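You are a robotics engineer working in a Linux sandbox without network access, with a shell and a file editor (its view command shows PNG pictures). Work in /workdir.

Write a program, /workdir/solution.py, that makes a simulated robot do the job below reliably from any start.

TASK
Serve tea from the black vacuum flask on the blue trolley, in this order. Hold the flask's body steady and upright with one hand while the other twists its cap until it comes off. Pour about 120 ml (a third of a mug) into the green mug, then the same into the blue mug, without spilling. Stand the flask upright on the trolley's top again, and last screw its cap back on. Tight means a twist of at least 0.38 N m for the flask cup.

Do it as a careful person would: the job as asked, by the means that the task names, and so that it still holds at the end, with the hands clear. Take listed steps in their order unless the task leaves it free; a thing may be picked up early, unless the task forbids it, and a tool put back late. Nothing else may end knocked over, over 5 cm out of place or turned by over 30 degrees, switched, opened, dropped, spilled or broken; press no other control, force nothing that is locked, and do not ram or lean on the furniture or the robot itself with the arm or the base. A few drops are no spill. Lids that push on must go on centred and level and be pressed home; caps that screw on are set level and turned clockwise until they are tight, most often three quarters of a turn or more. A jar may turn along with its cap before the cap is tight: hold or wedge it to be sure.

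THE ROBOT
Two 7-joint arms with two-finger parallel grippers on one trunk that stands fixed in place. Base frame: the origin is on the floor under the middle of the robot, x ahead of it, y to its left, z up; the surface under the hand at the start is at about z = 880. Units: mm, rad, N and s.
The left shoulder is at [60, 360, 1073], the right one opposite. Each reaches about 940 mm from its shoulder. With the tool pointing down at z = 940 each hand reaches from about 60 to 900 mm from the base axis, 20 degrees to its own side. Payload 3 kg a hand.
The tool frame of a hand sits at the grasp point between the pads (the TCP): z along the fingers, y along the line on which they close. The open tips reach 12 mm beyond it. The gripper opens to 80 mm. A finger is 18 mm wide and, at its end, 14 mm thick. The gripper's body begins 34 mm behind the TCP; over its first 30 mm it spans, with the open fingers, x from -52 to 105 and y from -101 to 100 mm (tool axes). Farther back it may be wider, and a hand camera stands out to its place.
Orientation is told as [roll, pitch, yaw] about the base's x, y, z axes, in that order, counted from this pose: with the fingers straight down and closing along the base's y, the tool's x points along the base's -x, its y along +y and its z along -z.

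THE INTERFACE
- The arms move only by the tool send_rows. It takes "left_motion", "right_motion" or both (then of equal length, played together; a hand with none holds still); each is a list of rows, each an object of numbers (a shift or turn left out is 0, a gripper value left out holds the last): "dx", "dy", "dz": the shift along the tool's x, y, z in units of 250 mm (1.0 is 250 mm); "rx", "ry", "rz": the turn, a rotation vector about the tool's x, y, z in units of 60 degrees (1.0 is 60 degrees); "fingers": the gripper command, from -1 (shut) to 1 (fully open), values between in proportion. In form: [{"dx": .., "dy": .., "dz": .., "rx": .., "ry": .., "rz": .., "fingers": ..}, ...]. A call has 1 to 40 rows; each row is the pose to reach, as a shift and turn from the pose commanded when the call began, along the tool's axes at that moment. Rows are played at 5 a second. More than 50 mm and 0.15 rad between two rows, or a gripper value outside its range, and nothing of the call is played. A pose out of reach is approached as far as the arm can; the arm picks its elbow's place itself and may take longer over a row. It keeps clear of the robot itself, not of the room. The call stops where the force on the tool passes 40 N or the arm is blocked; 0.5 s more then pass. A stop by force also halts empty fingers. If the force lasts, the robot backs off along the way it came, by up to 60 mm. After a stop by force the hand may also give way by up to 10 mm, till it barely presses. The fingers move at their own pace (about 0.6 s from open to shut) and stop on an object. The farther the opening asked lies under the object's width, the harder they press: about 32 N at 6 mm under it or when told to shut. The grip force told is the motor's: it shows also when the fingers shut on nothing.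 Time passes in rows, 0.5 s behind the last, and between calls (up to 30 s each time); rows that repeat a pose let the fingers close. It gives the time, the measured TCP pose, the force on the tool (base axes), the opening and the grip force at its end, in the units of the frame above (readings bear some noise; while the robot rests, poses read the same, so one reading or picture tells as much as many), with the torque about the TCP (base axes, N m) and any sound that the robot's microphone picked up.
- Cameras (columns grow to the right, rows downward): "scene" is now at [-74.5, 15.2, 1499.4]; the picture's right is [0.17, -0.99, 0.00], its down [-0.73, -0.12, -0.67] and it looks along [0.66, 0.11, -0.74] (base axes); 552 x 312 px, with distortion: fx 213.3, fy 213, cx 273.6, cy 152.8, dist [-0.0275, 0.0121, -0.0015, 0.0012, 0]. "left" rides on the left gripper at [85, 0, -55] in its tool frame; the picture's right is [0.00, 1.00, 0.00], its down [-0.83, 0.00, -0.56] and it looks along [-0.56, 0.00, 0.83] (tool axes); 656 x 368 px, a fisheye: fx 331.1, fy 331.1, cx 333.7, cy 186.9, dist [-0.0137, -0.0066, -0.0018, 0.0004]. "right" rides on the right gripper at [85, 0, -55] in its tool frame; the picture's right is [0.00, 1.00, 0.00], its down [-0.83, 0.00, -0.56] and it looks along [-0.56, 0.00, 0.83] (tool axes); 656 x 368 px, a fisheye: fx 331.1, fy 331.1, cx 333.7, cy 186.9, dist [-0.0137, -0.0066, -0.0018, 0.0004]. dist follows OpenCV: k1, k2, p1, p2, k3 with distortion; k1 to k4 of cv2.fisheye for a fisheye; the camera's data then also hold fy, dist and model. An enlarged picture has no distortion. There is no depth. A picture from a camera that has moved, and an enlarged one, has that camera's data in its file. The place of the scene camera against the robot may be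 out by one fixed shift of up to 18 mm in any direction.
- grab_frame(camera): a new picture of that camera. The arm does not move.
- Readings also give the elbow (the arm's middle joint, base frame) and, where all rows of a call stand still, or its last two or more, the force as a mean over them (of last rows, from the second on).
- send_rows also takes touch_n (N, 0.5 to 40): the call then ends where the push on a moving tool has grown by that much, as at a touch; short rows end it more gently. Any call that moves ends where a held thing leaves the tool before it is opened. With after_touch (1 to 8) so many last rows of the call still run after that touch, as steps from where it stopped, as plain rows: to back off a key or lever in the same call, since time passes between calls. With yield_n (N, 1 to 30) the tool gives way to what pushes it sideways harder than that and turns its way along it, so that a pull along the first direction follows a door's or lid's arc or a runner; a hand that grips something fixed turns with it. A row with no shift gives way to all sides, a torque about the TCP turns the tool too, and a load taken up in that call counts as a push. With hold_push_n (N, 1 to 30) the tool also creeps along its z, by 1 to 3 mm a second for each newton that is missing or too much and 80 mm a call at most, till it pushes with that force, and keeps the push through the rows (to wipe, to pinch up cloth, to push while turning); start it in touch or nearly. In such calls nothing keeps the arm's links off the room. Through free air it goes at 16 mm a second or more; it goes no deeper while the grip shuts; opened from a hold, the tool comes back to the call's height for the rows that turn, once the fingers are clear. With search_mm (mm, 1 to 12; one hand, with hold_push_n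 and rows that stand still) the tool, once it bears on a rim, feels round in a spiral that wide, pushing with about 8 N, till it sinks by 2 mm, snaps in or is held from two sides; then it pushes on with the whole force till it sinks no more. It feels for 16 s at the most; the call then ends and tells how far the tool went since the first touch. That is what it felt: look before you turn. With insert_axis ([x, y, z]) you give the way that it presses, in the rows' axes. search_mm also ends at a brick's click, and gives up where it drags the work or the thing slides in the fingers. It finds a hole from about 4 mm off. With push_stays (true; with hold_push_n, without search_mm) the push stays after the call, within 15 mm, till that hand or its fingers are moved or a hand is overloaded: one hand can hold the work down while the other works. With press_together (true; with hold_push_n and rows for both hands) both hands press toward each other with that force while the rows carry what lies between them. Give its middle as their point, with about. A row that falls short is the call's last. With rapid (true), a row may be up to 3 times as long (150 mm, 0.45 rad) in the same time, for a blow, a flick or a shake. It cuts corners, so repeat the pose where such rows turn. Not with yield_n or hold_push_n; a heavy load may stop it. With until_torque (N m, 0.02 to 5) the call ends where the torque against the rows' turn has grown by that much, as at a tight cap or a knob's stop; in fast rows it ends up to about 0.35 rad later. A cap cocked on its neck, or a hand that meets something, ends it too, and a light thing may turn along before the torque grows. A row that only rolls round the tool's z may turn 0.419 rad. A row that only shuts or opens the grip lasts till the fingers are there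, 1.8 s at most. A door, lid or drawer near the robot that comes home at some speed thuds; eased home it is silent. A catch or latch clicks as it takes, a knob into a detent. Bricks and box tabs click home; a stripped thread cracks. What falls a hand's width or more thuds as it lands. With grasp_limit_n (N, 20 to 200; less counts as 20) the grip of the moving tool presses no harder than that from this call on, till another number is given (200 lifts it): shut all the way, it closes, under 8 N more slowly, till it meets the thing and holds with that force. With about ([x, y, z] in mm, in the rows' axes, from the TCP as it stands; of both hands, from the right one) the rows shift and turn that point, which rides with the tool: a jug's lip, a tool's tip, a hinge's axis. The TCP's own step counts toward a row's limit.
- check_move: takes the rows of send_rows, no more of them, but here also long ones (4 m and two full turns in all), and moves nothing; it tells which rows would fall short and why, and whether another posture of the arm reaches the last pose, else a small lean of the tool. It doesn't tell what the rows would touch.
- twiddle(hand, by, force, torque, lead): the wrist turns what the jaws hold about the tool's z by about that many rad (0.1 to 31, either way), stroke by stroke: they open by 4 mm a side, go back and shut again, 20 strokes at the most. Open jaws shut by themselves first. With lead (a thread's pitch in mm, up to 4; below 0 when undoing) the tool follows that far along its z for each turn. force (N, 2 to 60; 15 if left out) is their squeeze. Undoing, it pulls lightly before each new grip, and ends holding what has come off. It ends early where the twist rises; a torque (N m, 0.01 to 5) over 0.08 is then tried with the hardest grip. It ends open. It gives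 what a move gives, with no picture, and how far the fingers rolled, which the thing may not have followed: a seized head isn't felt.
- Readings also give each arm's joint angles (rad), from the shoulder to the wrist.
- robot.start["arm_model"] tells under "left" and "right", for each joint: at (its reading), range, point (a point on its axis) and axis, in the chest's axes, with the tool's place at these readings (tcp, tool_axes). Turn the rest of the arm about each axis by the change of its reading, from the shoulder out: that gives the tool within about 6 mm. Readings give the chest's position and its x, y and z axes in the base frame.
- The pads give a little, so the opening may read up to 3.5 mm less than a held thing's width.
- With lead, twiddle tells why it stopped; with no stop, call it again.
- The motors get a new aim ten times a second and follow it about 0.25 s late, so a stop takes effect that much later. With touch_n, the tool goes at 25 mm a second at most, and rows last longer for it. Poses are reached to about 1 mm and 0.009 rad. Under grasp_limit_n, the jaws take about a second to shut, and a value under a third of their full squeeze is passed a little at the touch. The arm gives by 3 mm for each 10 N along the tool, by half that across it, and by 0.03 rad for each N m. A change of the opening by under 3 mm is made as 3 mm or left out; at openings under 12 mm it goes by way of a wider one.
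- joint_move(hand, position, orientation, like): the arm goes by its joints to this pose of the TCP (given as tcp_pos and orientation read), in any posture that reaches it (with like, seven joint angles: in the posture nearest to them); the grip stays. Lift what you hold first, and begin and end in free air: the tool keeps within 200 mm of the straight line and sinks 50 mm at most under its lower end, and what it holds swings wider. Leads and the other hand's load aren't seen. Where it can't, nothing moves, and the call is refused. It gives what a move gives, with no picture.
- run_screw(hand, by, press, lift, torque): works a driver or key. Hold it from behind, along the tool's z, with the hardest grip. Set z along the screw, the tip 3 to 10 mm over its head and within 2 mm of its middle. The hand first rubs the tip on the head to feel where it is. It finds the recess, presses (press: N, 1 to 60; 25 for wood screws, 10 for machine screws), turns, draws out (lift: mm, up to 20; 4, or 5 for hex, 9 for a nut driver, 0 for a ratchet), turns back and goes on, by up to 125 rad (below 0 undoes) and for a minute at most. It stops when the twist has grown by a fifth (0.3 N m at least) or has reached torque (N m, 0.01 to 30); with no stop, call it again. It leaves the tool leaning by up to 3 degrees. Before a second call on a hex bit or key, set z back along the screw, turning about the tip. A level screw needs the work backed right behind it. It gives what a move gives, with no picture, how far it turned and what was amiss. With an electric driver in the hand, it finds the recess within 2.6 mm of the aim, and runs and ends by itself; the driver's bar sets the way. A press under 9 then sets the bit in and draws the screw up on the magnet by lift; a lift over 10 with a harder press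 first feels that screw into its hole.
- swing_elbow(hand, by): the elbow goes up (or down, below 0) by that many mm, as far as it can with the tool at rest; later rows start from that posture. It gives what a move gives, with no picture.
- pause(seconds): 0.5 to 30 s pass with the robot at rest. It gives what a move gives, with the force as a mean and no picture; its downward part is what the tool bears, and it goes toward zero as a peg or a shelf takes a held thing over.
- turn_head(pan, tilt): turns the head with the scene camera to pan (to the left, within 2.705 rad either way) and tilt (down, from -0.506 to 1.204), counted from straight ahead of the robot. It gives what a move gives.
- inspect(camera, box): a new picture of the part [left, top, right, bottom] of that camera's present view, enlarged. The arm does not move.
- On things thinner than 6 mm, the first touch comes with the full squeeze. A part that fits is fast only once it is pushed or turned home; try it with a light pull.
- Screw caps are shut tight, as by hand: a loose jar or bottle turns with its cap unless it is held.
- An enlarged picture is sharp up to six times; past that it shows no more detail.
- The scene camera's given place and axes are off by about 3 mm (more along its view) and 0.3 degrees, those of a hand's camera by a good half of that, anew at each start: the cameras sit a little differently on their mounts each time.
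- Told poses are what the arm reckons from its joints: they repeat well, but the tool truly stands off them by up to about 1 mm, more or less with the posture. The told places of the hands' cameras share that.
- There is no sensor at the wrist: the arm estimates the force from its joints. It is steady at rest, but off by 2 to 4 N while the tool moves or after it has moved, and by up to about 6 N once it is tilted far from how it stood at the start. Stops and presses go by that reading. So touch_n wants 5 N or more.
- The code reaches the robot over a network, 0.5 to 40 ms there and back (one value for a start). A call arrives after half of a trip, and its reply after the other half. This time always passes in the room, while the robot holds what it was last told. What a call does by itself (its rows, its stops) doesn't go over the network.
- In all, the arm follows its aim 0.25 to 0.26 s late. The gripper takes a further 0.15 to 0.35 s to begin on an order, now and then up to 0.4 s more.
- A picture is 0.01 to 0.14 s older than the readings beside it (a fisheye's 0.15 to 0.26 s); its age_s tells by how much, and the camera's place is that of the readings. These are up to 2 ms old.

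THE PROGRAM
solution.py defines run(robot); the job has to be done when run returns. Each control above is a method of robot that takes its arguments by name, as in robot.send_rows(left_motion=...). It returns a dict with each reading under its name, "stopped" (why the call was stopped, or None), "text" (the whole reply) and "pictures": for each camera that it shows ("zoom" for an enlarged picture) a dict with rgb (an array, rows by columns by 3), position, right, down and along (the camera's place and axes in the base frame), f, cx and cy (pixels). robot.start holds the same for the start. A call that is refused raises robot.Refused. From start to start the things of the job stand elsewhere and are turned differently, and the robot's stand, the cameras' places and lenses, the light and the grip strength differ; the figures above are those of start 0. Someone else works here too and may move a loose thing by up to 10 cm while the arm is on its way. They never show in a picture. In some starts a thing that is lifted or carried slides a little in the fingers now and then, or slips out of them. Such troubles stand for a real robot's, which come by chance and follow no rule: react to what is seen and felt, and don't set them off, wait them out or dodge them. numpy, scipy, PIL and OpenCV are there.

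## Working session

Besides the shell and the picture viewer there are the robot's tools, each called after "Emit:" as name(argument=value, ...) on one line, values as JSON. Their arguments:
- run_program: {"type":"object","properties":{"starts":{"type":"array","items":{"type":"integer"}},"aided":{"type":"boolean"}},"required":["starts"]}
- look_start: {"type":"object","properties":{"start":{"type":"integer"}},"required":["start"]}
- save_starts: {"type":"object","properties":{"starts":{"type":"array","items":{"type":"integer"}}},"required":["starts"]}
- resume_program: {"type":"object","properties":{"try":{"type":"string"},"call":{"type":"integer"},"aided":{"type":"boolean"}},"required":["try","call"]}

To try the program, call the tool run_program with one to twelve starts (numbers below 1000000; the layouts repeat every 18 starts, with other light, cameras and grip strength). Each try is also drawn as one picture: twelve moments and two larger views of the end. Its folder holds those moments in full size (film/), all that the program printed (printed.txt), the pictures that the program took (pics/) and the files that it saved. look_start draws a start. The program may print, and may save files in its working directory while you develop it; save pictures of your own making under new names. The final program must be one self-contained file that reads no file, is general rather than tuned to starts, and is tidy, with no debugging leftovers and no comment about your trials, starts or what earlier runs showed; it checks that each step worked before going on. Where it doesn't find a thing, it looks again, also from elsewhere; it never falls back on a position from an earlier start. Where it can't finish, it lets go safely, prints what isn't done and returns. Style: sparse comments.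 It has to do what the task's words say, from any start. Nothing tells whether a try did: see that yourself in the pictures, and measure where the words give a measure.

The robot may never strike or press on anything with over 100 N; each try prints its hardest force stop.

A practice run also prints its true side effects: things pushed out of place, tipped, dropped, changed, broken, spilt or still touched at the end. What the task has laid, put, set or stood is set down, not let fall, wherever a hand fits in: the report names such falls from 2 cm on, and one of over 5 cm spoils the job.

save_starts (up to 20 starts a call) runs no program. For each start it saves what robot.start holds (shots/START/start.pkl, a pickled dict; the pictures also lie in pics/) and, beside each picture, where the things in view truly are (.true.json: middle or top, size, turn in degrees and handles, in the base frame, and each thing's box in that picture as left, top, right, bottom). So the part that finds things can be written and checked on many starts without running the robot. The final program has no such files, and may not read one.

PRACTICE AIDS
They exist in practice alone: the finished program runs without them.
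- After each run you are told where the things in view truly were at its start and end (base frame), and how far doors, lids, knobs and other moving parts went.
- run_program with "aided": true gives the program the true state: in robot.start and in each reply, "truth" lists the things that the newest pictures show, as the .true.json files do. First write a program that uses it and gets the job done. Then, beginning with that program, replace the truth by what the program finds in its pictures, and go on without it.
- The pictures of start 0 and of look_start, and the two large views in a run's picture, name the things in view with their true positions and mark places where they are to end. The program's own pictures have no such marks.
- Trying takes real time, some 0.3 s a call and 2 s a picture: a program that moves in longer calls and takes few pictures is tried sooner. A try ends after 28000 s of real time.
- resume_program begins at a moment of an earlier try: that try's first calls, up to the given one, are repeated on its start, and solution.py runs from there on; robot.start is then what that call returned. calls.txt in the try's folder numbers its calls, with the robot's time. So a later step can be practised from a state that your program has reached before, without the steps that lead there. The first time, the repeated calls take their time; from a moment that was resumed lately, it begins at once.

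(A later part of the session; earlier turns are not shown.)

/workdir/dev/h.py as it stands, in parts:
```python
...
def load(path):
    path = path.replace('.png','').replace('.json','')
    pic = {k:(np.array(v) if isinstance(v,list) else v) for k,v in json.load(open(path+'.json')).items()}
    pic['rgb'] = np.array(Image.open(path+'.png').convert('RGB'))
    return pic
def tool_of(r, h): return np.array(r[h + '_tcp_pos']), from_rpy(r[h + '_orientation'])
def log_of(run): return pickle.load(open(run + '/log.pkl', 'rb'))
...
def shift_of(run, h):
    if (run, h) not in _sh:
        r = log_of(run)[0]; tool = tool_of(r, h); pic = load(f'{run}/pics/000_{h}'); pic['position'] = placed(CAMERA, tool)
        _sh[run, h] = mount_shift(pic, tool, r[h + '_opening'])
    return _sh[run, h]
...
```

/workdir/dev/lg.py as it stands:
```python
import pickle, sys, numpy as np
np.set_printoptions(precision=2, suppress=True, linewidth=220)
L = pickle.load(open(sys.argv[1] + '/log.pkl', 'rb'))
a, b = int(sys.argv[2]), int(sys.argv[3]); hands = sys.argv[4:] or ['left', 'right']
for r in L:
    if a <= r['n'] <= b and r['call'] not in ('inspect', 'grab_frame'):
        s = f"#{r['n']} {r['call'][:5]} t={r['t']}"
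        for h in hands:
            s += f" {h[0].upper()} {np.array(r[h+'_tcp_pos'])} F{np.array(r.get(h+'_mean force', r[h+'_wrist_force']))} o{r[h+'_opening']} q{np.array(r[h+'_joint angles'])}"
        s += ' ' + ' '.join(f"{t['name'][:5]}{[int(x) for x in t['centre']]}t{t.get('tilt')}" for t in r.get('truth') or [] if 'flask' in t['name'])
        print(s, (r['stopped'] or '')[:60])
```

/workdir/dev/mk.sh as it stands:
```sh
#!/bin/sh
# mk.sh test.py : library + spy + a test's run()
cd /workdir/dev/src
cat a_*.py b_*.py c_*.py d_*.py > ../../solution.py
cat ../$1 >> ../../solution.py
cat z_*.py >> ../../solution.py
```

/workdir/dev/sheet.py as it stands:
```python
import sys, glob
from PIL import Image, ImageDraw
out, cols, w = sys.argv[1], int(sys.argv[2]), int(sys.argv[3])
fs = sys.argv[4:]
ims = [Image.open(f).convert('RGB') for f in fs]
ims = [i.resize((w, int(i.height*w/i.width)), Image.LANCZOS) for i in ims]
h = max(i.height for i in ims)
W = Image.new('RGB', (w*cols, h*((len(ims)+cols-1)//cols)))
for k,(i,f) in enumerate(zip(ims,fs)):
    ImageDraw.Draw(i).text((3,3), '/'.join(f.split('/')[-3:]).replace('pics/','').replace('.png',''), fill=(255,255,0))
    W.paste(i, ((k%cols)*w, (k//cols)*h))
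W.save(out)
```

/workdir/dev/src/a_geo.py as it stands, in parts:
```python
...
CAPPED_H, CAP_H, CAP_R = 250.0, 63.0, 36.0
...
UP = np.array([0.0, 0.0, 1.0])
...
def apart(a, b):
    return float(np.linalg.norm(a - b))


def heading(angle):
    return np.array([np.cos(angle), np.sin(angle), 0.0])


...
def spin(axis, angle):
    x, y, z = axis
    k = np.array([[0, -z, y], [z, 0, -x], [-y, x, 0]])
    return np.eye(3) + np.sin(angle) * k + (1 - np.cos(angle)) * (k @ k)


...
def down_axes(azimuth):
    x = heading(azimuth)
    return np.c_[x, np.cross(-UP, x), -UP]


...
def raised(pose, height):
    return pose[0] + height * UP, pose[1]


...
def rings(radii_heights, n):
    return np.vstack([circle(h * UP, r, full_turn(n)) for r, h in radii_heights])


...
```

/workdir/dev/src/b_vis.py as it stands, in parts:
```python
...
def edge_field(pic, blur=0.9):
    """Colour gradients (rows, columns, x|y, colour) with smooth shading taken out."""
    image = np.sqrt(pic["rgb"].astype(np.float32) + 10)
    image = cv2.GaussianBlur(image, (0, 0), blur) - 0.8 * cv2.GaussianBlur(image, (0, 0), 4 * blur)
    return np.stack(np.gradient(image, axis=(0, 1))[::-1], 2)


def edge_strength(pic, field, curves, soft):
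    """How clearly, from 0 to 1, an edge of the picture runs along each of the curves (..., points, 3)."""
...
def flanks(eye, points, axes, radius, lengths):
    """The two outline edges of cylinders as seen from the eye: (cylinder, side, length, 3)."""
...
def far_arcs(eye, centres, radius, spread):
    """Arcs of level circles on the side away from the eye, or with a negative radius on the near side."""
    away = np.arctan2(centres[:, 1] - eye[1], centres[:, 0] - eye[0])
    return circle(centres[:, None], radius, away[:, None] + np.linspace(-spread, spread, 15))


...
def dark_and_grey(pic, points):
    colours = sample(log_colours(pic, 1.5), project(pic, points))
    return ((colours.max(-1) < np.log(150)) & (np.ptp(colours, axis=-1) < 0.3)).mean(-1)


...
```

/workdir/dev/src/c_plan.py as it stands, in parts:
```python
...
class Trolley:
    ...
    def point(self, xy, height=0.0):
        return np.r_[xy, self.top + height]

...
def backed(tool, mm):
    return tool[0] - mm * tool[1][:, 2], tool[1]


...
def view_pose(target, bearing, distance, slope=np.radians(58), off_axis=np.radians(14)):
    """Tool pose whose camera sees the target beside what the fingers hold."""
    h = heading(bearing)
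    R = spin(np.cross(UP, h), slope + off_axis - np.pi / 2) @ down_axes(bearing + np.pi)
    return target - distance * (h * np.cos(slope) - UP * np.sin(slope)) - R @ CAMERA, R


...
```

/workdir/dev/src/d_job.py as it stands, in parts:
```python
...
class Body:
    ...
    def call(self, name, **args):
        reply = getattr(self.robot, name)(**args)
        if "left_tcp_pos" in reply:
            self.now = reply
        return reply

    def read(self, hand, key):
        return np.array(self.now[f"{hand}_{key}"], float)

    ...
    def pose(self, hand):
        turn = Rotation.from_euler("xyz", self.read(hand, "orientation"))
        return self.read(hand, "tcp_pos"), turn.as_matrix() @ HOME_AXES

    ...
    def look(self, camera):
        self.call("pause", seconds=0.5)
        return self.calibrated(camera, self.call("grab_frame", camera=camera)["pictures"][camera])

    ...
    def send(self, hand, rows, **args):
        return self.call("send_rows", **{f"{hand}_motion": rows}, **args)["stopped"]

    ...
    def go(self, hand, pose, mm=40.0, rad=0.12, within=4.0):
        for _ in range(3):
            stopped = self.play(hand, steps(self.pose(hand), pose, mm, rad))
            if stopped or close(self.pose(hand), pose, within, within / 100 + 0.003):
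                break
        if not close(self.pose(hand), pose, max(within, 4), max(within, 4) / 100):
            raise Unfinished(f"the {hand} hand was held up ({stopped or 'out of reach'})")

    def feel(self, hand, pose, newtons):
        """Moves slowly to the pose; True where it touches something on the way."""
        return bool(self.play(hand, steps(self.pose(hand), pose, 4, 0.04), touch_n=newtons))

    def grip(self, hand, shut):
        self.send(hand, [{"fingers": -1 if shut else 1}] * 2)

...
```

```bash
cd /workdir; grep "HELD\|STOP" runs/015_start3/dev.txt | cut -c1-150; cat > dev/rel.py <<'E'
from h import *
L = log_of(sys.argv[1]); key, hand = {'c': ('flask cup', 'left'), 'f': ('vacuum flask', 'right')}[sys.argv[2]]
a, b = int(sys.argv[3]), int(sys.argv[4]); last = None
for r in L:
    if not a <= r['n'] <= b or r['call'] in ('inspect', 'grab_frame'): continue
    T = [t for t in r.get('truth') or [] if t['name'] == key]
    p, R = tool_of(r, hand)
    s = f"#{r['n']} {r['call'][:5]} t={r['t']} {p} o{r[hand+'_opening']} g{r[hand+'_gripper_force']} T{np.array(r[hand+'_wrist_torque'])} Tr{r['right_wrist_torque'][2]}"
    if T: s += f" rel {R.T @ (np.array(T[0]['centre']) - p)} tilt {T[0]['tilt']} yaw {T[0]['yaw']}"
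    if last is None or apart(p, last) > 3 or len(sys.argv) > 5: print(s)
    last = p
E
cd dev; python3 rel.py ../runs/015_start3 c 44 260;  python3 rel.py ../runs/015_start6 c 36 60 all
```

```text
      #32 t=32.0 HELD vacuum flask [2.01 0.16 5.6 ] tilt 0 at [ 480. -142. 1002.] open 71.0 force 36.6
      #40 t=43.6 HELD flask cup [0.11 0.2  6.3 ] tilt 0 at [ 480. -142. 1102.] open 71.5 force 37.1
      #48 t=56.6 HELD flask cup [ 0.74 -0.2   6.5 ] tilt 0 at [ 480. -142. 1104.] open 71.5 force 37.2
      #249 send_rows t=199.4 STOP stopped in row 8 (right hand): the force on the tool changed by as much as was asked; the commanded pose now lies on
      #250 send_rows t=200.4 STOP stopped in row 2 (right hand): the force on the tool changed by as much as was asked; the commanded pose now lies on
      #256 t=206.2 HELD vacuum flask [ 1.91 -0.18  4.9 ] tilt 0 at [ 480. -123. 1002.] open 71.0 force 36.4
      #257 send_rows t=208.3 STOP stopped in row 8 (left hand): the held thing left the tool; the commanded pose is now the measured one
#44 send_ t=50.1 [ 479.9 -141.8 1111.1] o71.5 g37.1 T[-0.29 -0.24 -0.06] Tr-0.05 rel [-0.01 -0.21  7.1 ] tilt 0 yaw 93.0
#51 send_ t=62.3 [ 479.  -141.7 1118. ] o71.5 g37.2 T[-0.03 -0.03 -0.07] Tr-0.18 rel [ 0.1 -0.3  7. ] tilt 0 yaw -37.0
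#52 send_ t=64.6 [ 479.9 -142.  1183.9] o71.5 g37.3 T[ 0.02 -0.12 -0.02] Tr-0.2 rel [0.85 0.28 6.9 ] tilt 0 yaw -37.0
#56 send_ t=70.4 [ 655.8  185.4 1343.1] o71.5 g36.6 T[-0.1  -0.07 -0.11] Tr-0.1 rel [0.68 0.17 6.09] tilt 1 yaw -147.0
#80 send_ t=92.0 [ 489.5  237.8 1274.8] o71.5 g37.2 T[ 0.   -0.14  0.13] Tr0.2 rel [0.93 0.12 5.8 ] tilt 18 yaw 173.0
#145 send_ t=123.3 [ 650.2  188.6 1344.2] o71.5 g36.6 T[-0.15 -0.23  0.03] Tr-0.05 rel [ 0.51 -0.19  6.19] tilt 1 yaw -146.0
#173 send_ t=151.4 [ 742.8  171.3 1223.3] o71.5 g37.0 T[-0.12 -0.4   0.16] Tr-0.29 rel [ 0.7  -0.04  6.4 ] tilt 18 yaw -137.0
#230 send_ t=180.7 [ 651.5  188.3 1343.4] o71.5 g36.7 T[ 0.01 -0.12 -0.03] Tr-0.22 rel [0.81 0.48 6.39] tilt 1 yaw -146.0
#257 send_ t=208.3 [ 525.7  -39.5 1236.5] o0.0 g18.4 T[ 0.06  0.01 -0.03] Tr-0.13 rel [ 83.17 238.8  321.09] tilt 1 yaw -180.0
#36 send_ t=39.4 [ 450.8 -212.5 1109.8] o79.9 g0.1 T[-0.16 -0.12 -0.1 ] Tr-0.2 rel [0.49 0.25 7.8 ] tilt 0 yaw -78.0
#37 send_ t=40.7 [ 450.9 -212.4 1109.7] o72.4 g27.5 T[-0.23 -0.13 -0.07] Tr-0.22 rel [0.49 0.39 7.7 ] tilt 0 yaw -78.0
#38 send_ t=42.4 [ 450.5 -212.6 1109.9] o72.4 g28.2 T[-0.04 -0.12 -0.58] Tr0.49 rel [0.64 0.12 7.9 ] tilt 0 yaw -65.0
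#39 send_ t=45.5 [ 450.9 -212.  1112.4] o72.4 g28.2 T[ 0.25 -0.3  -0.06] Tr-0.28 rel [0.89 0.21 8.4 ] tilt 0 yaw 156.0
#40 send_ t=46.4 [ 450.8 -212.4 1112.6] o72.4 g28.1 T[ 0.14 -0.18  0.05] Tr-0.25 rel [ 0.9  -0.39  8.6 ] tilt 0 yaw 156.0
#41 send_ t=47.1 [ 450.8 -212.2 1112.5] o72.4 g27.8 T[ 0.15 -0.1   0.06] Tr-0.21 rel [ 0.95 -0.57  8.5 ] tilt 0 yaw 156.0
#42 send_ t=49.3 [ 451.1 -212.8 1112.5] o79.9 g0.0 T[0.12 0.02 0.  ] Tr-0.14 rel [ 0.13 -0.15  8.5 ] tilt 0 yaw 156.0
#43 send_ t=52.0 [ 451.  -211.7 1112.5] o79.9 g0.2 T[ 0.04  0.07 -0.07] Tr-0.24 rel [0.75 1.01 8.51] tilt 0 yaw 156.0
#44 send_ t=52.7 [ 450.3 -213.1 1111. ] o79.9 g0.0 T[ 0.06  0.21 -0.07] Tr-0.35 rel [ 0.54 -0.48  7.  ] tilt 0 yaw 156.0
#45 send_ t=53.4 [ 451.2 -211.9 1112.8] o79.9 g0.1 T[ 0.08  0.16 -0.12] Tr-0.26 rel [0.49 0.96 8.8 ] tilt 0 yaw 156.0
#46 send_ t=54.1 [ 450.6 -212.8 1111.7] o79.9 g0.1 T[-0.03  0.16 -0.12] Tr-0.32 rel [ 0.43 -0.05  7.7 ] tilt 0 yaw 156.0
#47 send_ t=55.8 [ 450.3 -213.1 1111.8] o72.4 g28.3 T[-0.05  0.12 -0.11] Tr-0.34 rel [ 0.49 -0.46  7.8 ] tilt 0 yaw 156.0
#48 send_ t=57.1 [ 450.2 -213.3 1111.9] o72.4 g28.2 T[-0.07  0.04  0.02] Tr-0.34 rel [ 0.57 -0.59  7.9 ] tilt 0 yaw 166.0
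#49 send_ t=60.2 [ 450.9 -212.8 1113.3] o72.4 g28.6 T[-0.06 -0.03 -0.14] Tr-0.14 rel [ 0.99 -0.01  7.29] tilt 1 yaw 24.0
#50 send_ t=61.1 [ 450.6 -212.8 1118.7] o72.4 g27.9 T[ 0.07 -0.12 -0.24] Tr-0.16 rel [ 0.7  -0.09  7.69] tilt 1 yaw 24.0
#51 send_ t=63.4 [ 451.3 -212.1 1183.5] o47.8 g0.0 T[-0.09  0.05 -0.02] Tr-0.17 rel [ 0.09 -0.97 77.5 ] tilt 0 yaw 23.0
#52 send_ t=65.1 [ 451.3 -212.1 1183.8] o79.9 g0.0 T[-0.09  0.07 -0.01] Tr-0.15 rel [ 0.09 -0.97 77.8 ] tilt 0 yaw 23.0
#53 send_ t=69.2 [ 450.1 -212.5 1112.5] o79.9 g0.1 T[0.06 0.03 0.11] Tr-0.15 rel [-0.81 -0.69  6.49] tilt 0 yaw 23.0
#54 send_ t=72.1 [ 450.9 -212.7 1112.9] o79.9 g0.1 T[-0.06 -0.02  0.06] Tr-0.38 rel [0.26 0.19 6.9 ] tilt 0 yaw 23.0
#55 send_ t=72.8 [ 450.9 -211.8 1111.5] o79.9 g0.0 T[-0.04 -0.1   0.07] Tr-0.31 rel [0.78 0.92 5.5 ] tilt 0 yaw 23.0
#56 send_ t=74.6 [ 450.1 -212.4 1111.7] o72.1 g27.8 T[-0.04 -0.11  0.01] Tr-0.28 rel [ 1.08 -0.03  5.7 ] tilt 0 yaw 23.0
#57 send_ t=75.9 [ 450.2 -212.4 1111.9] o71.6 g27.0 T[-0.07  0.   -1.07] Tr0.73 rel [1.   0.14 5.9 ] tilt 0 yaw 27.0
#58 send_ t=79.9 [ 454.9 -199.9 1118.1] o72.6 g27.7 T[ 0.75  0.14 -0.15] Tr-0.17 rel [ 8.95  0.27 10.11] tilt 11 yaw -159.0
#59 send_ t=80.8 [ 455.1 -201.9 1123.1] o72.6 g28.3 T[ 0.35  0.32 -0.27] Tr-0.12 rel [ 9.16  0.44 10.09] tilt 10 yaw -159.0
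#60 send_ t=82.9 [ 449.7 -213.  1185.7] o72.6 g28.3 T[ 0.05  0.02 -0.13] Tr0.07 rel [ 8.89  0.23 10.73] tilt 6 yaw -159.0
```

```bash
cd /workdir; sed -n '/#271/,$p' runs/015_start5/dev.txt | cut -c1-200; cd dev; python3 rel.py ../runs/015_start5 c 271 296 all; python3 lg.py ../runs/015_start5 271 284 | sed 's/ q\[[^]]*\]//g' | cut -c1-200
```

```text
      #271 t=226.5 HELD vacuum flask [2.82 0.14 4.29] tilt 0 at [ 438. -183. 1002.] open 71.0 force 33.3
   #271 t=226.5 close_on_flask = True
#271 t=226.5 > seat_cap
      #275 send_rows t=234.8 STOP stopped in row 9 (left hand): the force on the tool changed by as much as was asked; the commanded pose now lies on the 
      #276 TEXT the left tool went since the first touch: [2.6, -4.5, 0.4]
      #277 send_rows t=255.8 STOP stopped in row 2 (left hand): the force on the tool changed by as much as was asked; the commanded pose now lies on the 
   #277 t=255.8 seat_cap = ([ 441.6  -186.6  1109.01], ..)
#277 t=255.8 > twist_on
      #282 t=271.6 HELD flask cup [2.18 0.03 7.31] tilt 1 at [ 440. -186. 1103.] open 71.4 force 33.0
      #283 send_rows t=278.1 STOP stopped in row 20 (left hand): the torque grew by the amount asked; the commanded pose is now the measured one
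   #289 t=283.7 twist_on = True
#289 t=283.7 > clear_left
#291 t=286.9 > clear_right
   #296 t=293.8 flask_ahead = [ 439.01 -181.56  885.12]
#271 send_ t=226.5 [ 651.1  152.6 1343. ] o70.7 g29.9 T[-0.29  0.19 -0.05] Tr-0.32 rel [ 1.55 -0.06  7.97] tilt 1 yaw 66.0
#272 send_ t=229.3 [ 438.2 -181.3 1198.7] o70.7 g30.4 T[-0.4   0.2  -0.07] Tr-0.27 rel [ 2.18 -0.28  8.7 ] tilt 0 yaw 5.0
#273 send_ t=231.8 [ 438.7 -181.5 1198.8] o70.7 g30.4 T[-0.17  0.29 -0.03] Tr-0.21 rel [ 1.8  -0.07  8.79] tilt 0 yaw 169.0
#274 send_ t=232.5 [ 437.2 -180.8 1187. ] o70.7 g30.7 T[-0.14  0.19 -0.07] Tr-0.29 rel [1.17 0.1  8.01] tilt 0 yaw 169.0
#275 send_ t=234.8 [ 438.  -181.3 1160.3] o70.7 g30.4 T[-0.27  0.19 -0.02] Tr-0.2 rel [ 1.1  -0.45  8.3 ] tilt 0 yaw 169.0
#276 send_ t=254.8 [ 441.3 -186.1 1114.5] o70.7 g29.8 T[ 0.3   0.31 -0.1 ] Tr-0.1 rel [1.28 0.26 8.5 ] tilt 1 yaw 169.0
#277 send_ t=255.8 [ 441.6 -186.6 1114.6] o70.7 g29.9 T[ 0.09  0.33 -0.1 ] Tr-0.15 rel [ 1.69 -0.17  8.59] tilt 1 yaw 169.0
#278 send_ t=264.1 [ 440.1 -187.2 1112.2] o70.7 g30.7 T[ 0.16  0.35 -0.12] Tr-0.23 rel [ 2.06 -0.52  8.18] tilt 2 yaw -63.0
#279 send_ t=266.4 [ 439.3 -187.  1111.9] o80.1 g0.1 T[-0.26  0.29 -0.12] Tr-0.03 rel [-0.01 -1.19  8.9 ] tilt 1 yaw -63.0
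#280 send_ t=269.1 [ 441.9 -188.  1110.9] o80.1 g0.0 T[-0.17  0.32 -0.06] Tr-0.04 rel [1.56 2.35 7.88] tilt 1 yaw -63.0
#281 send_ t=269.8 [ 442.  -185.8 1110.1] o80.1 g0.0 T[-0.17  0.15 -0.03] Tr-0.12 rel [1.97 0.1  7.11] tilt 1 yaw -63.0
#282 send_ t=271.6 [ 442.2 -185.7 1110.3] o71.4 g33.0 T[-0.13  0.25 -0.16] Tr-0.1 rel [2.18 0.03 7.31] tilt 1 yaw -63.0
#283 send_ t=278.1 [ 439.3 -187.1 1108.7] o71.4 g32.8 T[-0.33  0.28 -0.28] Tr0.24 rel [3.17 0.32 6.69] tilt 1 yaw -172.0
#284 send_ t=279.0 [ 439.6 -186.8 1108.7] o71.4 g32.9 T[-0.25  0.18  0.25] Tr-0.32 rel [ 2.82 -0.04  6.7 ] tilt 1 yaw -174.0
#285 send_ t=279.9 [ 439.4 -186.8 1108.6] o71.4 g32.6 T[-0.31  0.1   0.27] Tr-0.36 rel [ 2.86 -0.02  6.6 ] tilt 1 yaw -178.0
#286 send_ t=280.9 [ 439.3 -186.8 1108.6] o71.4 g32.8 T[-0.22  0.23  0.4 ] Tr-0.47 rel [ 2.88 -0.1   6.6 ] tilt 1 yaw 179.0
#287 send_ t=281.8 [ 439.1 -187.1 1108.6] o71.4 g32.8 T[-0.15  0.19  0.46] Tr-0.47 rel [2.27 0.19 6.6 ] tilt 1 yaw 175.0
#288 send_ t=282.7 [ 439.3 -186.9 1108.6] o71.4 g32.5 T[-0.07  0.34  0.58] Tr-0.54 rel [3.36 0.43 6.59] tilt 1 yaw 172.0
#289 send_ t=283.7 [ 439.5 -186.9 1108.6] o71.4 g33.0 T[-0.03  0.42  0.64] Tr-0.73 rel [3.28 0.04 6.59] tilt 1 yaw 168.0
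#290 send_ t=285.0 [ 439.5 -186.8 1108.7] o80.1 g0.1 T[-0.37  0.33 -0.16] Tr0.0 rel [ 2.74 -0.84  6.69] tilt 0 yaw 169.0
#291 send_ t=286.9 [ 439.2 -187.6 1209.6] o80.1 g0.1 T[-0.17  0.2  -0.08] Tr-0.06 rel [  4.69   1.13 107.55] tilt 0 yaw 169.0
#292 send_ t=288.2 [ 439.2 -187.3 1209.5] o80.1 g0.1 T[-0.2   0.21 -0.07] Tr-0.07 rel [  4.79  -0.09 107.48] tilt 0 yaw 169.0
#293 send_ t=291.0 [ 439.1 -187.3 1209.6] o80.1 g0.1 T[-0.2   0.2  -0.08] Tr-0.19 rel [  4.84  -0.   107.58] tilt 0 yaw 169.0
#294 pause t=292.0 [ 439.2 -187.3 1209.5] o80.1 g0.0 T[-0.2   0.22 -0.08] Tr-0.2 rel [  4.79  -0.09 107.48] tilt 0 yaw 169.0
#296 send_ t=293.8 [ 439.3 -187.4 1209.4] o80.1 g0.0 T[-0.27  0.31 -0.13] Tr-0.29 rel [  4.83  -0.23 107.38] tilt 0 yaw 169.0
#271 send_ t=226.5 L [ 651.1  152.6 1343. ] F[ 2.03  1.22 -2.14] o70.7 R [ 438.1 -187.3 1004.8] F[-2.25 -0.79  0.03] o71.0 vacuu[438, -183, 1002]t0 flask[651, 154, 1335]t1 
#272 send_ t=229.3 L [ 438.2 -181.3 1198.7] F[ 1.6  2.  -1. ] o70.7 R [ 438.1 -187.3 1004.9] F[-2.1 -0.1  0.1] o71.0 vacuu[438, -183, 1002]t0 flask[440, -180, 1190]t0 
#273 send_ t=231.8 L [ 438.7 -181.5 1198.8] F[ 2.5  1.8 -0.3] o70.7 R [ 438.1 -187.3 1004.9] F[-2.3 -0.5 -0.8] o71.0 vacuu[438, -182, 1002]t0 flask[437, -182, 1190]t0 
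#274 send_ t=232.5 L [ 437.2 -180.8 1187. ] F[1.6 1.1 1.2] o70.7 R [ 438.  -187.3 1004.8] F[-2.1 -0.5 -0.5] o71.0 vacuu[438, -183, 1002]t0 flask[436, -181, 1179]t0 
#275 send_ t=234.8 L [ 438.  -181.3 1160.3] F[1.2 1.5 0.9] o70.7 R [ 437.9 -187.3 1004.8] F[-3.5 -1.  -0.6] o71.0 vacuu[438, -183, 1002]t0 flask[437, -182, 1152]t0 stopped in row 9 (left hand): the fo
#276 send_ t=254.8 L [ 441.3 -186.1 1114.5] F[1.27 1.03 6.02] o70.7 R [ 439.1 -188.9 1005.1] F[-2.7   0.   -0.41] o71.0 vacuu[439, -184, 1003]t1 flask[440, -186, 1106]t1 
#277 send_ t=255.8 L [ 441.6 -186.6 1114.6] F[1.1 4.5 0. ] o70.7 R [ 439.3 -189.2 1005.2] F[-1.1 -0.3  0.1] o71.0 vacuu[439, -185, 1003]t1 flask[440, -187, 1106]t1 stopped in row 2 (left hand): the fo
#278 send_ t=264.1 L [ 440.1 -187.2 1112.2] F[-3.2  4.2  3.9] o70.7 R [ 440.  -190.3 1005.3] F[ 3.8 -3.2  0. ] o71.0 vacuu[440, -186, 1003]t2 flask[442, -188, 1104]t2 
#279 send_ t=266.4 L [ 439.3 -187.  1111.9] F[1.26 1.81 0.3 ] o80.1 R [ 438.9 -188.8 1005. ] F[ 0.03 -2.22 -0.36] o71.0 vacuu[439, -184, 1002]t1 flask[440, -186, 1103]t1 
#280 send_ t=269.1 L [ 441.9 -188.  1110.9] F[ 1.7  1.4 -1.6] o80.1 R [ 439.1 -188.8 1005. ] F[-1.9 -0.8  0.2] o71.0 vacuu[439, -184, 1002]t1 flask[440, -186, 1103]t1 
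#281 send_ t=269.8 L [ 442.  -185.8 1110.1] F[ 1.5  0.7 -1. ] o80.1 R [ 439.  -188.8 1005. ] F[-2.  -0.7  0.8] o71.0 vacuu[439, -184, 1002]t1 flask[440, -186, 1103]t1 
#282 send_ t=271.6 L [ 442.2 -185.7 1110.3] F[ 1.71  1.36 -0.99] o71.4 R [ 439.1 -189.1 1005. ] F[-2.22 -1.3   0.1 ] o71.0 vacuu[439, -185, 1002]t1 flask[440, -186, 1103]t1 
#283 send_ t=278.1 L [ 439.3 -187.1 1108.7] F[1.2 2.2 0.5] o71.4 R [ 439.1 -188.3 1004.9] F[-0.9 -0.4 -1.2] o71.0 vacuu[439, -184, 1002]t1 flask[440, -184, 1102]t1 stopped in row 20 (left hand): the t
#284 send_ t=279.0 L [ 439.6 -186.8 1108.7] F[1.1 2.7 1. ] o71.4 R [ 439.5 -188.4 1005.1] F[-0.2 -1.5 -1.4] o71.0 vacuu[440, -184, 1002]t1 flask[440, -184, 1102]t1 
```

```bash
cd /workdir; cat > dev/r2.py <<'E'

def run(robot):
    b = Body.__new__(Body); b.robot, b.now, b.mounts = robot, robot.start, {}
    def show(tag):
        r = b.now
        print(tag, r['t'], b.pose('left')[0], b.read('left', 'wrist_force'), b.read('left', 'wrist_torque')[2], b.read('right', 'wrist_torque')[2], [(t['centre'], t['tilt'], t['yaw']) for t in r.get('truth') or [] if 'flask' in t['name']], (r['stopped'] or '')[:50])
    show('start')
    b.send("left", [{"dz": -2.5 / 250}, {"dz": -5 / 250}]); show('pull')
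    b.send("left", [{"dz": 5 / 250}]); show('back')
    for k in range(4):
        b.send("left", [{"rz": -0.05}, {"rz": -0.1}], until_torque=0.4); show('acw')
    b.send("left", [{"dz": -2.5 / 250}, {"dz": -5 / 250}]); show('pull')
E
dev/mk.sh r2.py
```

```text
(no output)
```

Emit:
resume_program(try="015_start6", call=56, aided=true)

```text
start 6: the program ran to its end; ended at 81 s after 7 calls; force stops 0; side effects: hoist flask is still touched; hoist flask/cap is still touched; picture: runs/016_start6/film.png
truly, at the start (base frame, mm): vacuum flask middle [451.0, -213.0, 1002.0], turned -78.0 degrees; enamel mug middle [503.0, -80.0, 923.0], turned -81.0 degrees; enamel mug middle [655.0, -189.0, 923.0], turned -123.0 degrees; hoist trolley top top [600.0, -20.0, 883.0], turned 90.0 degrees; flask cup middle [451.0, -213.0, 1102.0], turned -78.0 degrees
truly, at the end (base frame, mm): vacuum flask middle [449.0, -211.0, 1002.0], turned -74.0 degrees; enamel mug middle [503.0, -80.0, 923.0], turned -81.0 degrees; enamel mug middle [655.0, -189.0, 923.0], turned -123.0 degrees; hoist trolley top top [600.0, -20.0, 883.0], turned 90.0 degrees; flask cup middle [449.0, -212.0, 1111.0], turned 29.0 degrees
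start 74.6 [ 450.1 -212.6 1111.7] [ 0.  -0.7  0.7] 0.01 -0.28 [([451.0, -213.0, 1002.0], 0, -78.0), ([451.0, -213.0, 1106.0], 0, 23.0)] 
pull 75.5 [ 450.7 -212.4 1117. ] [ 0.4 -0.9  1. ] -0.03 -0.09 [([451.0, -213.0, 1002.0], 0, -78.0), ([452.0, -213.0, 1111.0], 0, 23.0)] 
back 76.2 [ 450.4 -212.6 1111.7] [-0.7 -2.1  1.2] 0.14 -0.04 [([451.0, -213.0, 1002.0], 0, -78.0), ([451.0, -213.0, 1106.0], 0, 23.0)] 
acw 77.3 [ 450.1 -212.2 1111.6] [ 0.5 -1.2  2.4] -0.06 0.01 [([451.0, -213.0, 1002.0], 0, -77.0), ([451.0, -213.0, 1106.0], 0, 25.0)] stopped in row 2 (left hand): the torque grew by t
acw 78.1 [ 449.5 -211.3 1111.7] [1.8 0.2 2. ] -0.02 -0.06 [([450.0, -212.0, 1002.0], 0, -76.0), ([450.0, -212.0, 1106.0], 0, 26.0)] stopped in row 2 (left hand): the torque grew by t
acw 79.1 [ 449.  -211.1 1111.8] [1.2 0.3 1.2] -0.01 0.05 [([450.0, -212.0, 1002.0], 0, -75.0), ([450.0, -212.0, 1106.0], 0, 28.0)] stopped in row 2 (left hand): the torque grew by t
acw 80.0 [ 448.5 -211.  1111.8] [ 0.6 -1.   1.4] -0.17 -0.07 [([449.0, -211.0, 1002.0], 0, -74.0), ([449.0, -212.0, 1106.0], 0, 29.0)] stopped in row 2 (left hand): the torque grew by t
pull 81.1 [ 448.8 -211.4 1117. ] [ 1.  -0.4  0.5] -0.13 -0.15 [([449.0, -211.0, 1002.0], 0, -74.0), ([449.0, -212.0, 1111.0], 0, 29.0)]
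```

```bash
cd /workdir; cat > dev/r3.py <<'E'

def run(robot):
    b = Body.__new__(Body); b.robot, b.now, b.mounts = robot, robot.start, {}
    b.arms = {'left': None, 'right': None}
    def cap():
        t = [t for t in b.now['truth'] if t['name'] == 'flask cup'][0]; print(b.now['t'], t, b.pose('left')[0], b.read('left', 'opening')); return t
    tr = Trolley(np.array([650., 30]), 0); tr.top = 883
    lookout = view_pose(tr.point(tr.centre, 40), -np.pi / 2, 540, np.radians(62), np.radians(27))
    b.go('left', lookout, within=20); b.look('left')
    b.grip('right', False)
    b.grip('right', True)
    # put a loose cap on the top: take it from where it lies
    c = np.array(cap()['centre'])
    def pictures(c, psi=0.5):
        b.go('left', (np.r_[c[:2], 883 + 150], down_axes(psi))); b.look('left')
        b.go('left', lookout, within=20); b.look('left')
    def tip(c, psi, lying, to):
        R = down_axes(psi) @ spin([0, 1, 0], np.radians(-30))
        g = c + (15 * heading(psi) if lying else 15 * UP) - 5 * R[:, 2]
        b.go('left', (g - 90 * R[:, 2] + 60 * UP, R)); b.go('left', (g - 70 * R[:, 2], R), within=1.5)
        print('touch', b.feel('left', (g, R), 10)); b.grip('left', True); cap()
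        b.go('left', (g + 50 * UP, R), mm=15)
        R2 = down_axes(psi) @ spin([0, 1, 0], np.radians(60))
        b.go('left', (np.r_[to, 883 + 95], R2)); cap()
        print('touch', b.feel('left', (np.r_[to, 883 + 30], R2), 6)); cap()
        b.grip('left', False); cap()
        b.go('left', backed(b.pose('left'), 70), mm=12); b.go('left', raised(b.pose('left'), 120)); b.call('pause', seconds=2)
        return np.array(cap()['centre'])
    b.go('left', (np.r_[c[:2], 883 + 200], down_axes(0.5)))
    c = tip(c, np.radians(-30), False, [520, 130]); pictures(c); cap()
    c = tip(c, np.radians(-30), True, [520, 130]); pictures(c); cap()
E
sed -i 's/np.array(\[650., 30\])/np.array([600., -20])/; s/b.grip(.right., False)//; s/b.grip(.right., True)//' dev/r3.py
dev/mk.sh r3.py; tail -3 runs/015_start6/calls.txt
```

```text
80 102.9 s grab_frame
81 104.4 s send_rows
82 105.7 s send_rows
```

Emit:
resume_program(try="015_start6", call=82, aided=true)

```text
start 6: the program crashed; ended at 117 s after 7 calls; force stops 0; side effects: hoist flask/cap is still touched; picture: runs/017_start6/film.png
truly, at the start (base frame, mm): vacuum flask middle [451.0, -213.0, 1002.0], turned -78.0 degrees; enamel mug middle [503.0, -80.0, 923.0], turned -81.0 degrees; enamel mug middle [655.0, -189.0, 923.0], turned -123.0 degrees; hoist trolley top top [600.0, -20.0, 883.0], turned 90.0 degrees; flask cup middle [451.0, -213.0, 1102.0], turned -78.0 degrees
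truly, at the end (base frame, mm): vacuum flask middle [443.0, -158.0, 1002.0], turned 103.0 degrees; enamel mug middle [503.0, -80.0, 923.0], turned -81.0 degrees; enamel mug middle [655.0, -189.0, 923.0], turned -123.0 degrees; hoist trolley top top [600.0, -20.0, 883.0], turned 90.0 degrees; flask cup middle [625.0, 146.0, 1275.0], turned 3.0 degrees
111.0 {'name': 'flask cup', 'centre': [601.0, 157.0, 1336.0], 'size': [73.0, 71.0, 63.0], 'yaw': 94.0, 'tilt': 3, 'foot_top_z': [1302.0, 1369.0]} [ 600.9  148.  1346.5] 70.7
Traceback (most recent call last):
  File "solution.py", line 1300, in run
    try: _run(spy)
         ~~~~^^^^^
  File "solution.py", line 1222, in run
    c = tip(c, np.radians(-30), False, [520, 130]); pictures(c); cap()
  File "solution.py", line 1212, in tip
    b.go('left', (g - 90 * R[:, 2] + 60 * UP, R)); b.go('left', (g - 70 * R[:, 2], R), within=1.5)
    ~~~~^^^^^^^^^^^^^^^^^^^^^^^^^^^^^^^^^^^^^^^^^
  File "solution.py", line 697, in go
    raise Unfinished(f"the {hand} hand was held up ({stopped or 'out of reach'})")
<run_path>.Unfinished: the left hand was held up (out of reach)
```

```bash
cd /workdir; grep -n "twist_off\|cap_hangs\|> fill" runs/015_start3/dev.txt | head -4; python3 - <<'E'
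s = open('dev/r3.py').read()
s = s.replace("np.array([600., -20])", "np.array([650., 30])")
a = s.index("    b.go('left', lookout, within=20); b.look('left')\n    \n"); b = s.index("    def pictures")
s = s[:a] + '''    b.go('left', (np.array([560., 60, 1185]), down_axes(0.5)))
    b.go('left', (np.array([560., 60, 950]), down_axes(0.5)))
    b.feel('left', (np.array([560., 60, 910]), down_axes(0.5)), 6); b.grip('left', False)
    b.go('left', (np.array([560., 60, 1030]), down_axes(0.5)))
    c = np.array(cap()['centre'])
''' + s[b:]
a = s.index("    b.go('left', (np.r_[c[:2], 883 + 200]")
s = s[:a] + '''    pictures(c)
    psi = np.radians(-20)
    c = tip(c, psi, False, [580, 80]); pictures(c); cap()
    c = tip(c, psi + np.pi, True, [560, 60], -1); pictures(c); cap()
    c = tip(c, psi, False, [580, 80]); pictures(c); cap()
    c = tip(c, psi, True, [560, 60]); pictures(c); cap()
'''
s = s.replace("def tip(c, psi, lying, to):\n        R = down_axes(psi) @ spin([0, 1, 0], np.radians(-30))\n        g = c + (15 * heading(psi) if lying else 15 * UP) - 5 * R[:, 2]", "def tip(c, psi, lying, to, way=1):\n        psi = np.radians(-20)\n        R = down_axes(psi) @ spin([0, 1, 0], np.radians(-30))\n        g = c + (15 * heading(psi) if lying else 15 * UP) - 6 * R[:, 2]")
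open('dev/r3.py', 'w').write(s)
E
dev/mk.sh r3.py; cat dev/r3.py
```

```text
27:#37 t=40.0 > twist_off
30:   #54 t=65.6 cap_hangs_low = False
31:#56 t=70.4 > fill
76:#146 t=127.0 > fill

def run(robot):
    b = Body.__new__(Body); b.robot, b.now, b.mounts = robot, robot.start, {}
    b.arms = {'left': None, 'right': None}
    def cap():
        t = [t for t in b.now['truth'] if t['name'] == 'flask cup'][0]; print(b.now['t'], t, b.pose('left')[0], b.read('left', 'opening')); return t
    tr = Trolley(np.array([650., 30]), 0); tr.top = 883
    lookout = view_pose(tr.point(tr.centre, 40), -np.pi / 2, 540, np.radians(62), np.radians(27))
    b.go('left', (np.array([560., 60, 1185]), down_axes(0.5)))
    b.go('left', (np.array([560., 60, 950]), down_axes(0.5)))
    b.feel('left', (np.array([560., 60, 910]), down_axes(0.5)), 6); b.grip('left', False)
    b.go('left', (np.array([560., 60, 1030]), down_axes(0.5)))
    c = np.array(cap()['centre'])
    def pictures(c, psi=0.5):
        b.go('left', (np.r_[c[:2], 883 + 150], down_axes(psi))); b.look('left')
        b.go('left', lookout, within=20); b.look('left')
    def tip(c, psi, lying, to, way=1):
        psi = np.radians(-20)
        R = down_axes(psi) @ spin([0, 1, 0], np.radians(-30))
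        g = c + (15 * heading(psi) if lying else 15 * UP) - 6 * R[:, 2]
        b.go('left', (g - 90 * R[:, 2] + 60 * UP, R)); b.go('left', (g - 70 * R[:, 2], R), within=1.5)
        print('touch', b.feel('left', (g, R), 10)); b.grip('left', True); cap()
        b.go('left', (g + 50 * UP, R), mm=15)
        R2 = down_axes(psi) @ spin([0, 1, 0], np.radians(60))
        b.go('left', (np.r_[to, 883 + 95], R2)); cap()
        print('touch', b.feel('left', (np.r_[to, 883 + 30], R2), 6)); cap()
        b.grip('left', False); cap()
        b.go('left', backed(b.pose('left'), 70), mm=12); b.go('left', raised(b.pose('left'), 120)); b.call('pause', seconds=2)
        return np.array(cap()['centre'])
    pictures(c)
    psi = np.radians(-20)
    c = tip(c, psi, False, [580, 80]); pictures(c); cap()
    c = tip(c, psi + np.pi, True, [560, 60], -1); pictures(c); cap()
    c = tip(c, psi, False, [580, 80]); pictures(c); cap()
    c = tip(c, psi, True, [560, 60]); pictures(c); cap()
```

Emit:
resume_program(try="015_start3", call=55, aided=true)

```text
start 3: the program crashed; ended at 119 s after 31 calls; force stops 0; side effects: hoist flask is still touched; picture: runs/018_start3/film.png
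truly, at the start (base frame, mm): vacuum flask middle [480.0, -142.0, 1002.0], turned -141.0 degrees; enamel mug middle [394.0, 139.0, 923.0], turned -175.0 degrees; enamel mug middle [773.0, 71.0, 923.0], turned -28.0 degrees; hoist trolley top top [650.0, 30.0, 883.0], turned 90.0 degrees; flask cup middle [480.0, -142.0, 1102.0], turned -141.0 degrees
truly, at the end (base frame, mm): vacuum flask middle [480.0, -141.0, 1002.0], turned -141.0 degrees; enamel mug middle [386.0, 143.0, 923.0], turned -178.0 degrees; enamel mug middle [773.0, 71.0, 923.0], turned -28.0 degrees; hoist trolley top top [650.0, 30.0, 883.0], turned 90.0 degrees; flask cup middle [597.0, 68.0, 918.0], turned 66.0 degrees
75.8 {'name': 'flask cup', 'centre': [561.0, 60.0, 914.0], 'size': [73.0, 71.0, 63.0], 'yaw': 152.0, 'tilt': 0, 'foot_top_z': [883.0, 946.0]} [ 559.9   60.3 1029.9] 79.9
touch False
91.9 {'name': 'flask cup', 'centre': [561.0, 60.0, 914.0], 'size': [73.0, 71.0, 63.0], 'yaw': 152.0, 'tilt': 0, 'foot_top_z': [883.0, 946.0]} [564.1  58.5 934.7] 71.8
96.9 {'name': 'flask cup', 'centre': [599.0, 73.0, 974.0], 'size': [73.0, 71.0, 63.0], 'yaw': 72.0, 'tilt': 90, 'foot_top_z': [935.0, 1012.0]} [579.9  80.1 978.3] 71.0
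touch True
100.2 {'name': 'flask cup', 'centre': [599.0, 73.0, 928.0], 'size': [73.0, 71.0, 63.0], 'yaw': 76.0, 'tilt': 90, 'foot_top_z': [889.0, 967.0]} [580.2  80.  932.7] 71.0
101.3 {'name': 'flask cup', 'centre': [598.0, 69.0, 919.0], 'size': [73.0, 71.0, 63.0], 'yaw': 68.0, 'tilt': 90, 'foot_top_z': [876.0, 961.0]} [580.3  79.9 933.2] 79.9
106.7 {'name': 'flask cup', 'centre': [597.0, 68.0, 918.0], 'size': [73.0, 71.0, 63.0], 'yaw': 66.0, 'tilt': 90, 'foot_top_z': [875.0, 962.0]} [ 523.3  100.6 1087.1] 79.9
114.2 {'name': 'flask cup', 'centre': [597.0, 68.0, 918.0], 'size': [73.0, 71.0, 63.0], 'yaw': 66.0, 'tilt': 90, 'foot_top_z': [875.0, 962.0]} [ 649.6  197.  1347. ] 79.9
Traceback (most recent call last):
  File "solution.py", line 1304, in run
    try: _run(spy)
         ~~~~^^^^^
  File "solution.py", line 1225, in run
    c = tip(c, psi + np.pi, True, [560, 60], -1); pictures(c); cap()
  File "solution.py", line 1213, in tip
    b.go('left', (g - 90 * R[:, 2] + 60 * UP, R)); b.go('left', (g - 70 * R[:, 2], R), within=1.5)
    ~~~~^^^^^^^^^^^^^^^^^^^^^^^^^^^^^^^^^^^^^^^^^
  File "solution.py", line 697, in go
    raise Unfinished(f"the {hand} hand was held up ({stopped or 'out of reach'})")
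<run_path>.Unfinished: the left hand was held up (out of reach)
```

```bash
cd /workdir/runs/018_start3/pics; ls *.png; python3 ../../../dev/sheet.py ../../../dev/o.png 2 656 $(ls *_left.png | tail -4)
```

```text
076_left.png
080_left.png
099_left.png
102_left.png
```

View /workdir/dev/o.png

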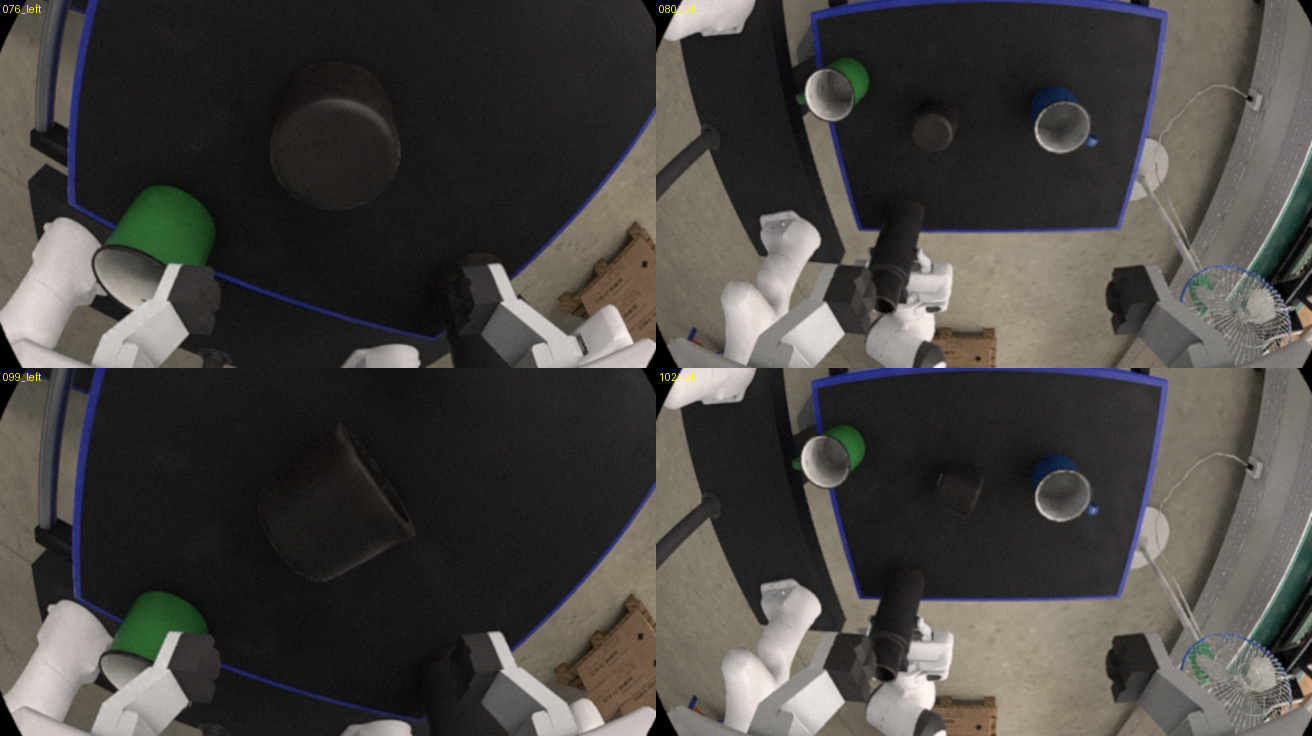

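```bash
cd /workdir/dev; cat > t23.py <<'E'
from h import *
def cap_scores(pic, feet, blur, soft):
    field, eye = edge_field(pic, blur), pic["position"]
    sides = edge_strength(pic, field, flanks(eye, feet, UP, CAP_R - 0.5, np.linspace(4, 54, 10)), soft)
    crown = edge_strength(pic, field, far_arcs(eye, feet + (CAP_H - 5) * UP, CAP_R - 1.5, 1.4), soft)
    base = edge_strength(pic, field, far_arcs(eye, feet, -CAP_R, 1.2), soft)
    return np.c_[sides, crown, base]
tr = Trolley(np.array([650., 30]), 0); tr.top = 883
L0 = log_of('../runs/015_start3')
for n in ('076', '080', '099', '102'):
    pic = load(f'../runs/018_start3/pics/{n}_left')
    places = tr.places(tr.centre, 3, 25); feet = np.c_[places, np.full(len(places), 883)]
    feet = feet[dark_and_grey(pic, feet[:, None] + np.vstack([rings([(28, 58), (30, 5)], 6)])) > 0.9]
    for blur, soft in ((0.9, 0.1), (1.2, 0.05), (1.5, 0.03), (1.5, 0.015)):
        t = time.time(); s = cap_scores(pic, feet, blur, soft); sc = (s[:, :2].mean(1) + 1.5*s[:, 2] + s[:, 3])/3.5; k = sc.argmax()
        far = np.linalg.norm(feet[:, :2] - [561, 60], axis=1) > 25
        j = np.where(far, sc, 0).argmax()
        print(n, blur, soft, feet[k, :2], s[k], round(sc[k], 2), '| other', feet[j, :2], s[j], round(sc[j], 2), round(time.time() - t, 1))
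E
python3 t23.py; cat ../runs/018_start3/pics/076_left.json
```

```text
076 0.9 0.1 [ 483. -107.] [0.62 0.2  0.53 0.25] 0.42 | other [ 483. -107.] [0.62 0.2  0.53 0.25] 0.42 0.4
076 1.2 0.05 [471. -89.] [0.57 0.2  0.71 0.28] 0.49 | other [471. -89.] [0.57 0.2  0.71 0.28] 0.49 0.4
076 1.5 0.03 [567.  61.] [0.65 0.18 0.63 0.6 ] 0.56 | other [ 480. -110.] [0.71 0.26 0.7  0.32] 0.53 0.4
076 1.5 0.015 [567.  61.] [0.78 0.28 0.7  0.72] 0.66 | other [ 480. -110.] [0.75 0.36 0.74 0.44] 0.6 0.4
080 0.9 0.1 [768.  61.] [0.19 0.93 0.81 0.8 ] 0.74 | other [768.  61.] [0.19 0.93 0.81 0.8 ] 0.74 0.3
080 1.2 0.05 [768.  64.] [0.54 0.95 0.9  0.84] 0.84 | other [768.  64.] [0.54 0.95 0.9  0.84] 0.84 0.3
080 1.5 0.03 [774.  61.] [0.89 0.88 0.87 0.94] 0.89 | other [774.  61.] [0.89 0.88 0.87 0.94] 0.89 0.3
080 1.5 0.015 [774.  61.] [0.94 0.94 0.9  0.97] 0.93 | other [774.  61.] [0.94 0.94 0.9  0.97] 0.93 0.3
099 0.9 0.1 [ 585. -167.] [0.07 0.7  0.52 0.17] 0.38 | other [ 585. -167.] [0.07 0.7  0.52 0.17] 0.38 0.4
099 1.2 0.05 [ 585. -164.] [0.1  0.94 0.58 0.22] 0.46 | other [ 585. -164.] [0.1  0.94 0.58 0.22] 0.46 0.4
099 1.5 0.03 [ 585. -164.] [0.13 0.88 0.68 0.26] 0.51 | other [ 585. -164.] [0.13 0.88 0.68 0.26] 0.51 0.5
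099 1.5 0.015 [ 585. -164.] [0.18 0.89 0.76 0.34] 0.57 | other [ 585. -164.] [0.18 0.89 0.76 0.34] 0.57 0.5
102 0.9 0.1 [768.  61.] [0.06 0.92 0.84 0.78] 0.72 | other [768.  61.] [0.06 0.92 0.84 0.78] 0.72 0.3
102 1.2 0.05 [771.  61.] [0.57 0.9  0.85 0.92] 0.84 | other [771.  61.] [0.57 0.9  0.85 0.92] 0.84 0.3
102 1.5 0.03 [771.  61.] [0.83 0.95 0.93 0.93] 0.92 | other [771.  61.] [0.83 0.95 0.93 0.93] 0.92 0.3
102 1.5 0.015 [771.  61.] [0.91 0.97 0.96 0.96] 0.96 | other [771.  61.] [0.91 0.97 0.96 0.96] 0.96 0.3
{"position": [636.6, 100.8, 1086.6], "right": [0.4811, -0.8766, -0.0009], "down": [-0.7232, -0.3976, 0.5647], "along": [-0.4953, -0.271, -0.8254], "f": 331.1, "cx": 333.7, "cy": 186.9, "fy": 331.1, "dist": [-0.0137, -0.0066, -0.0018, 0.0004], "model": "fisheye", "age_s": 0.24}
```

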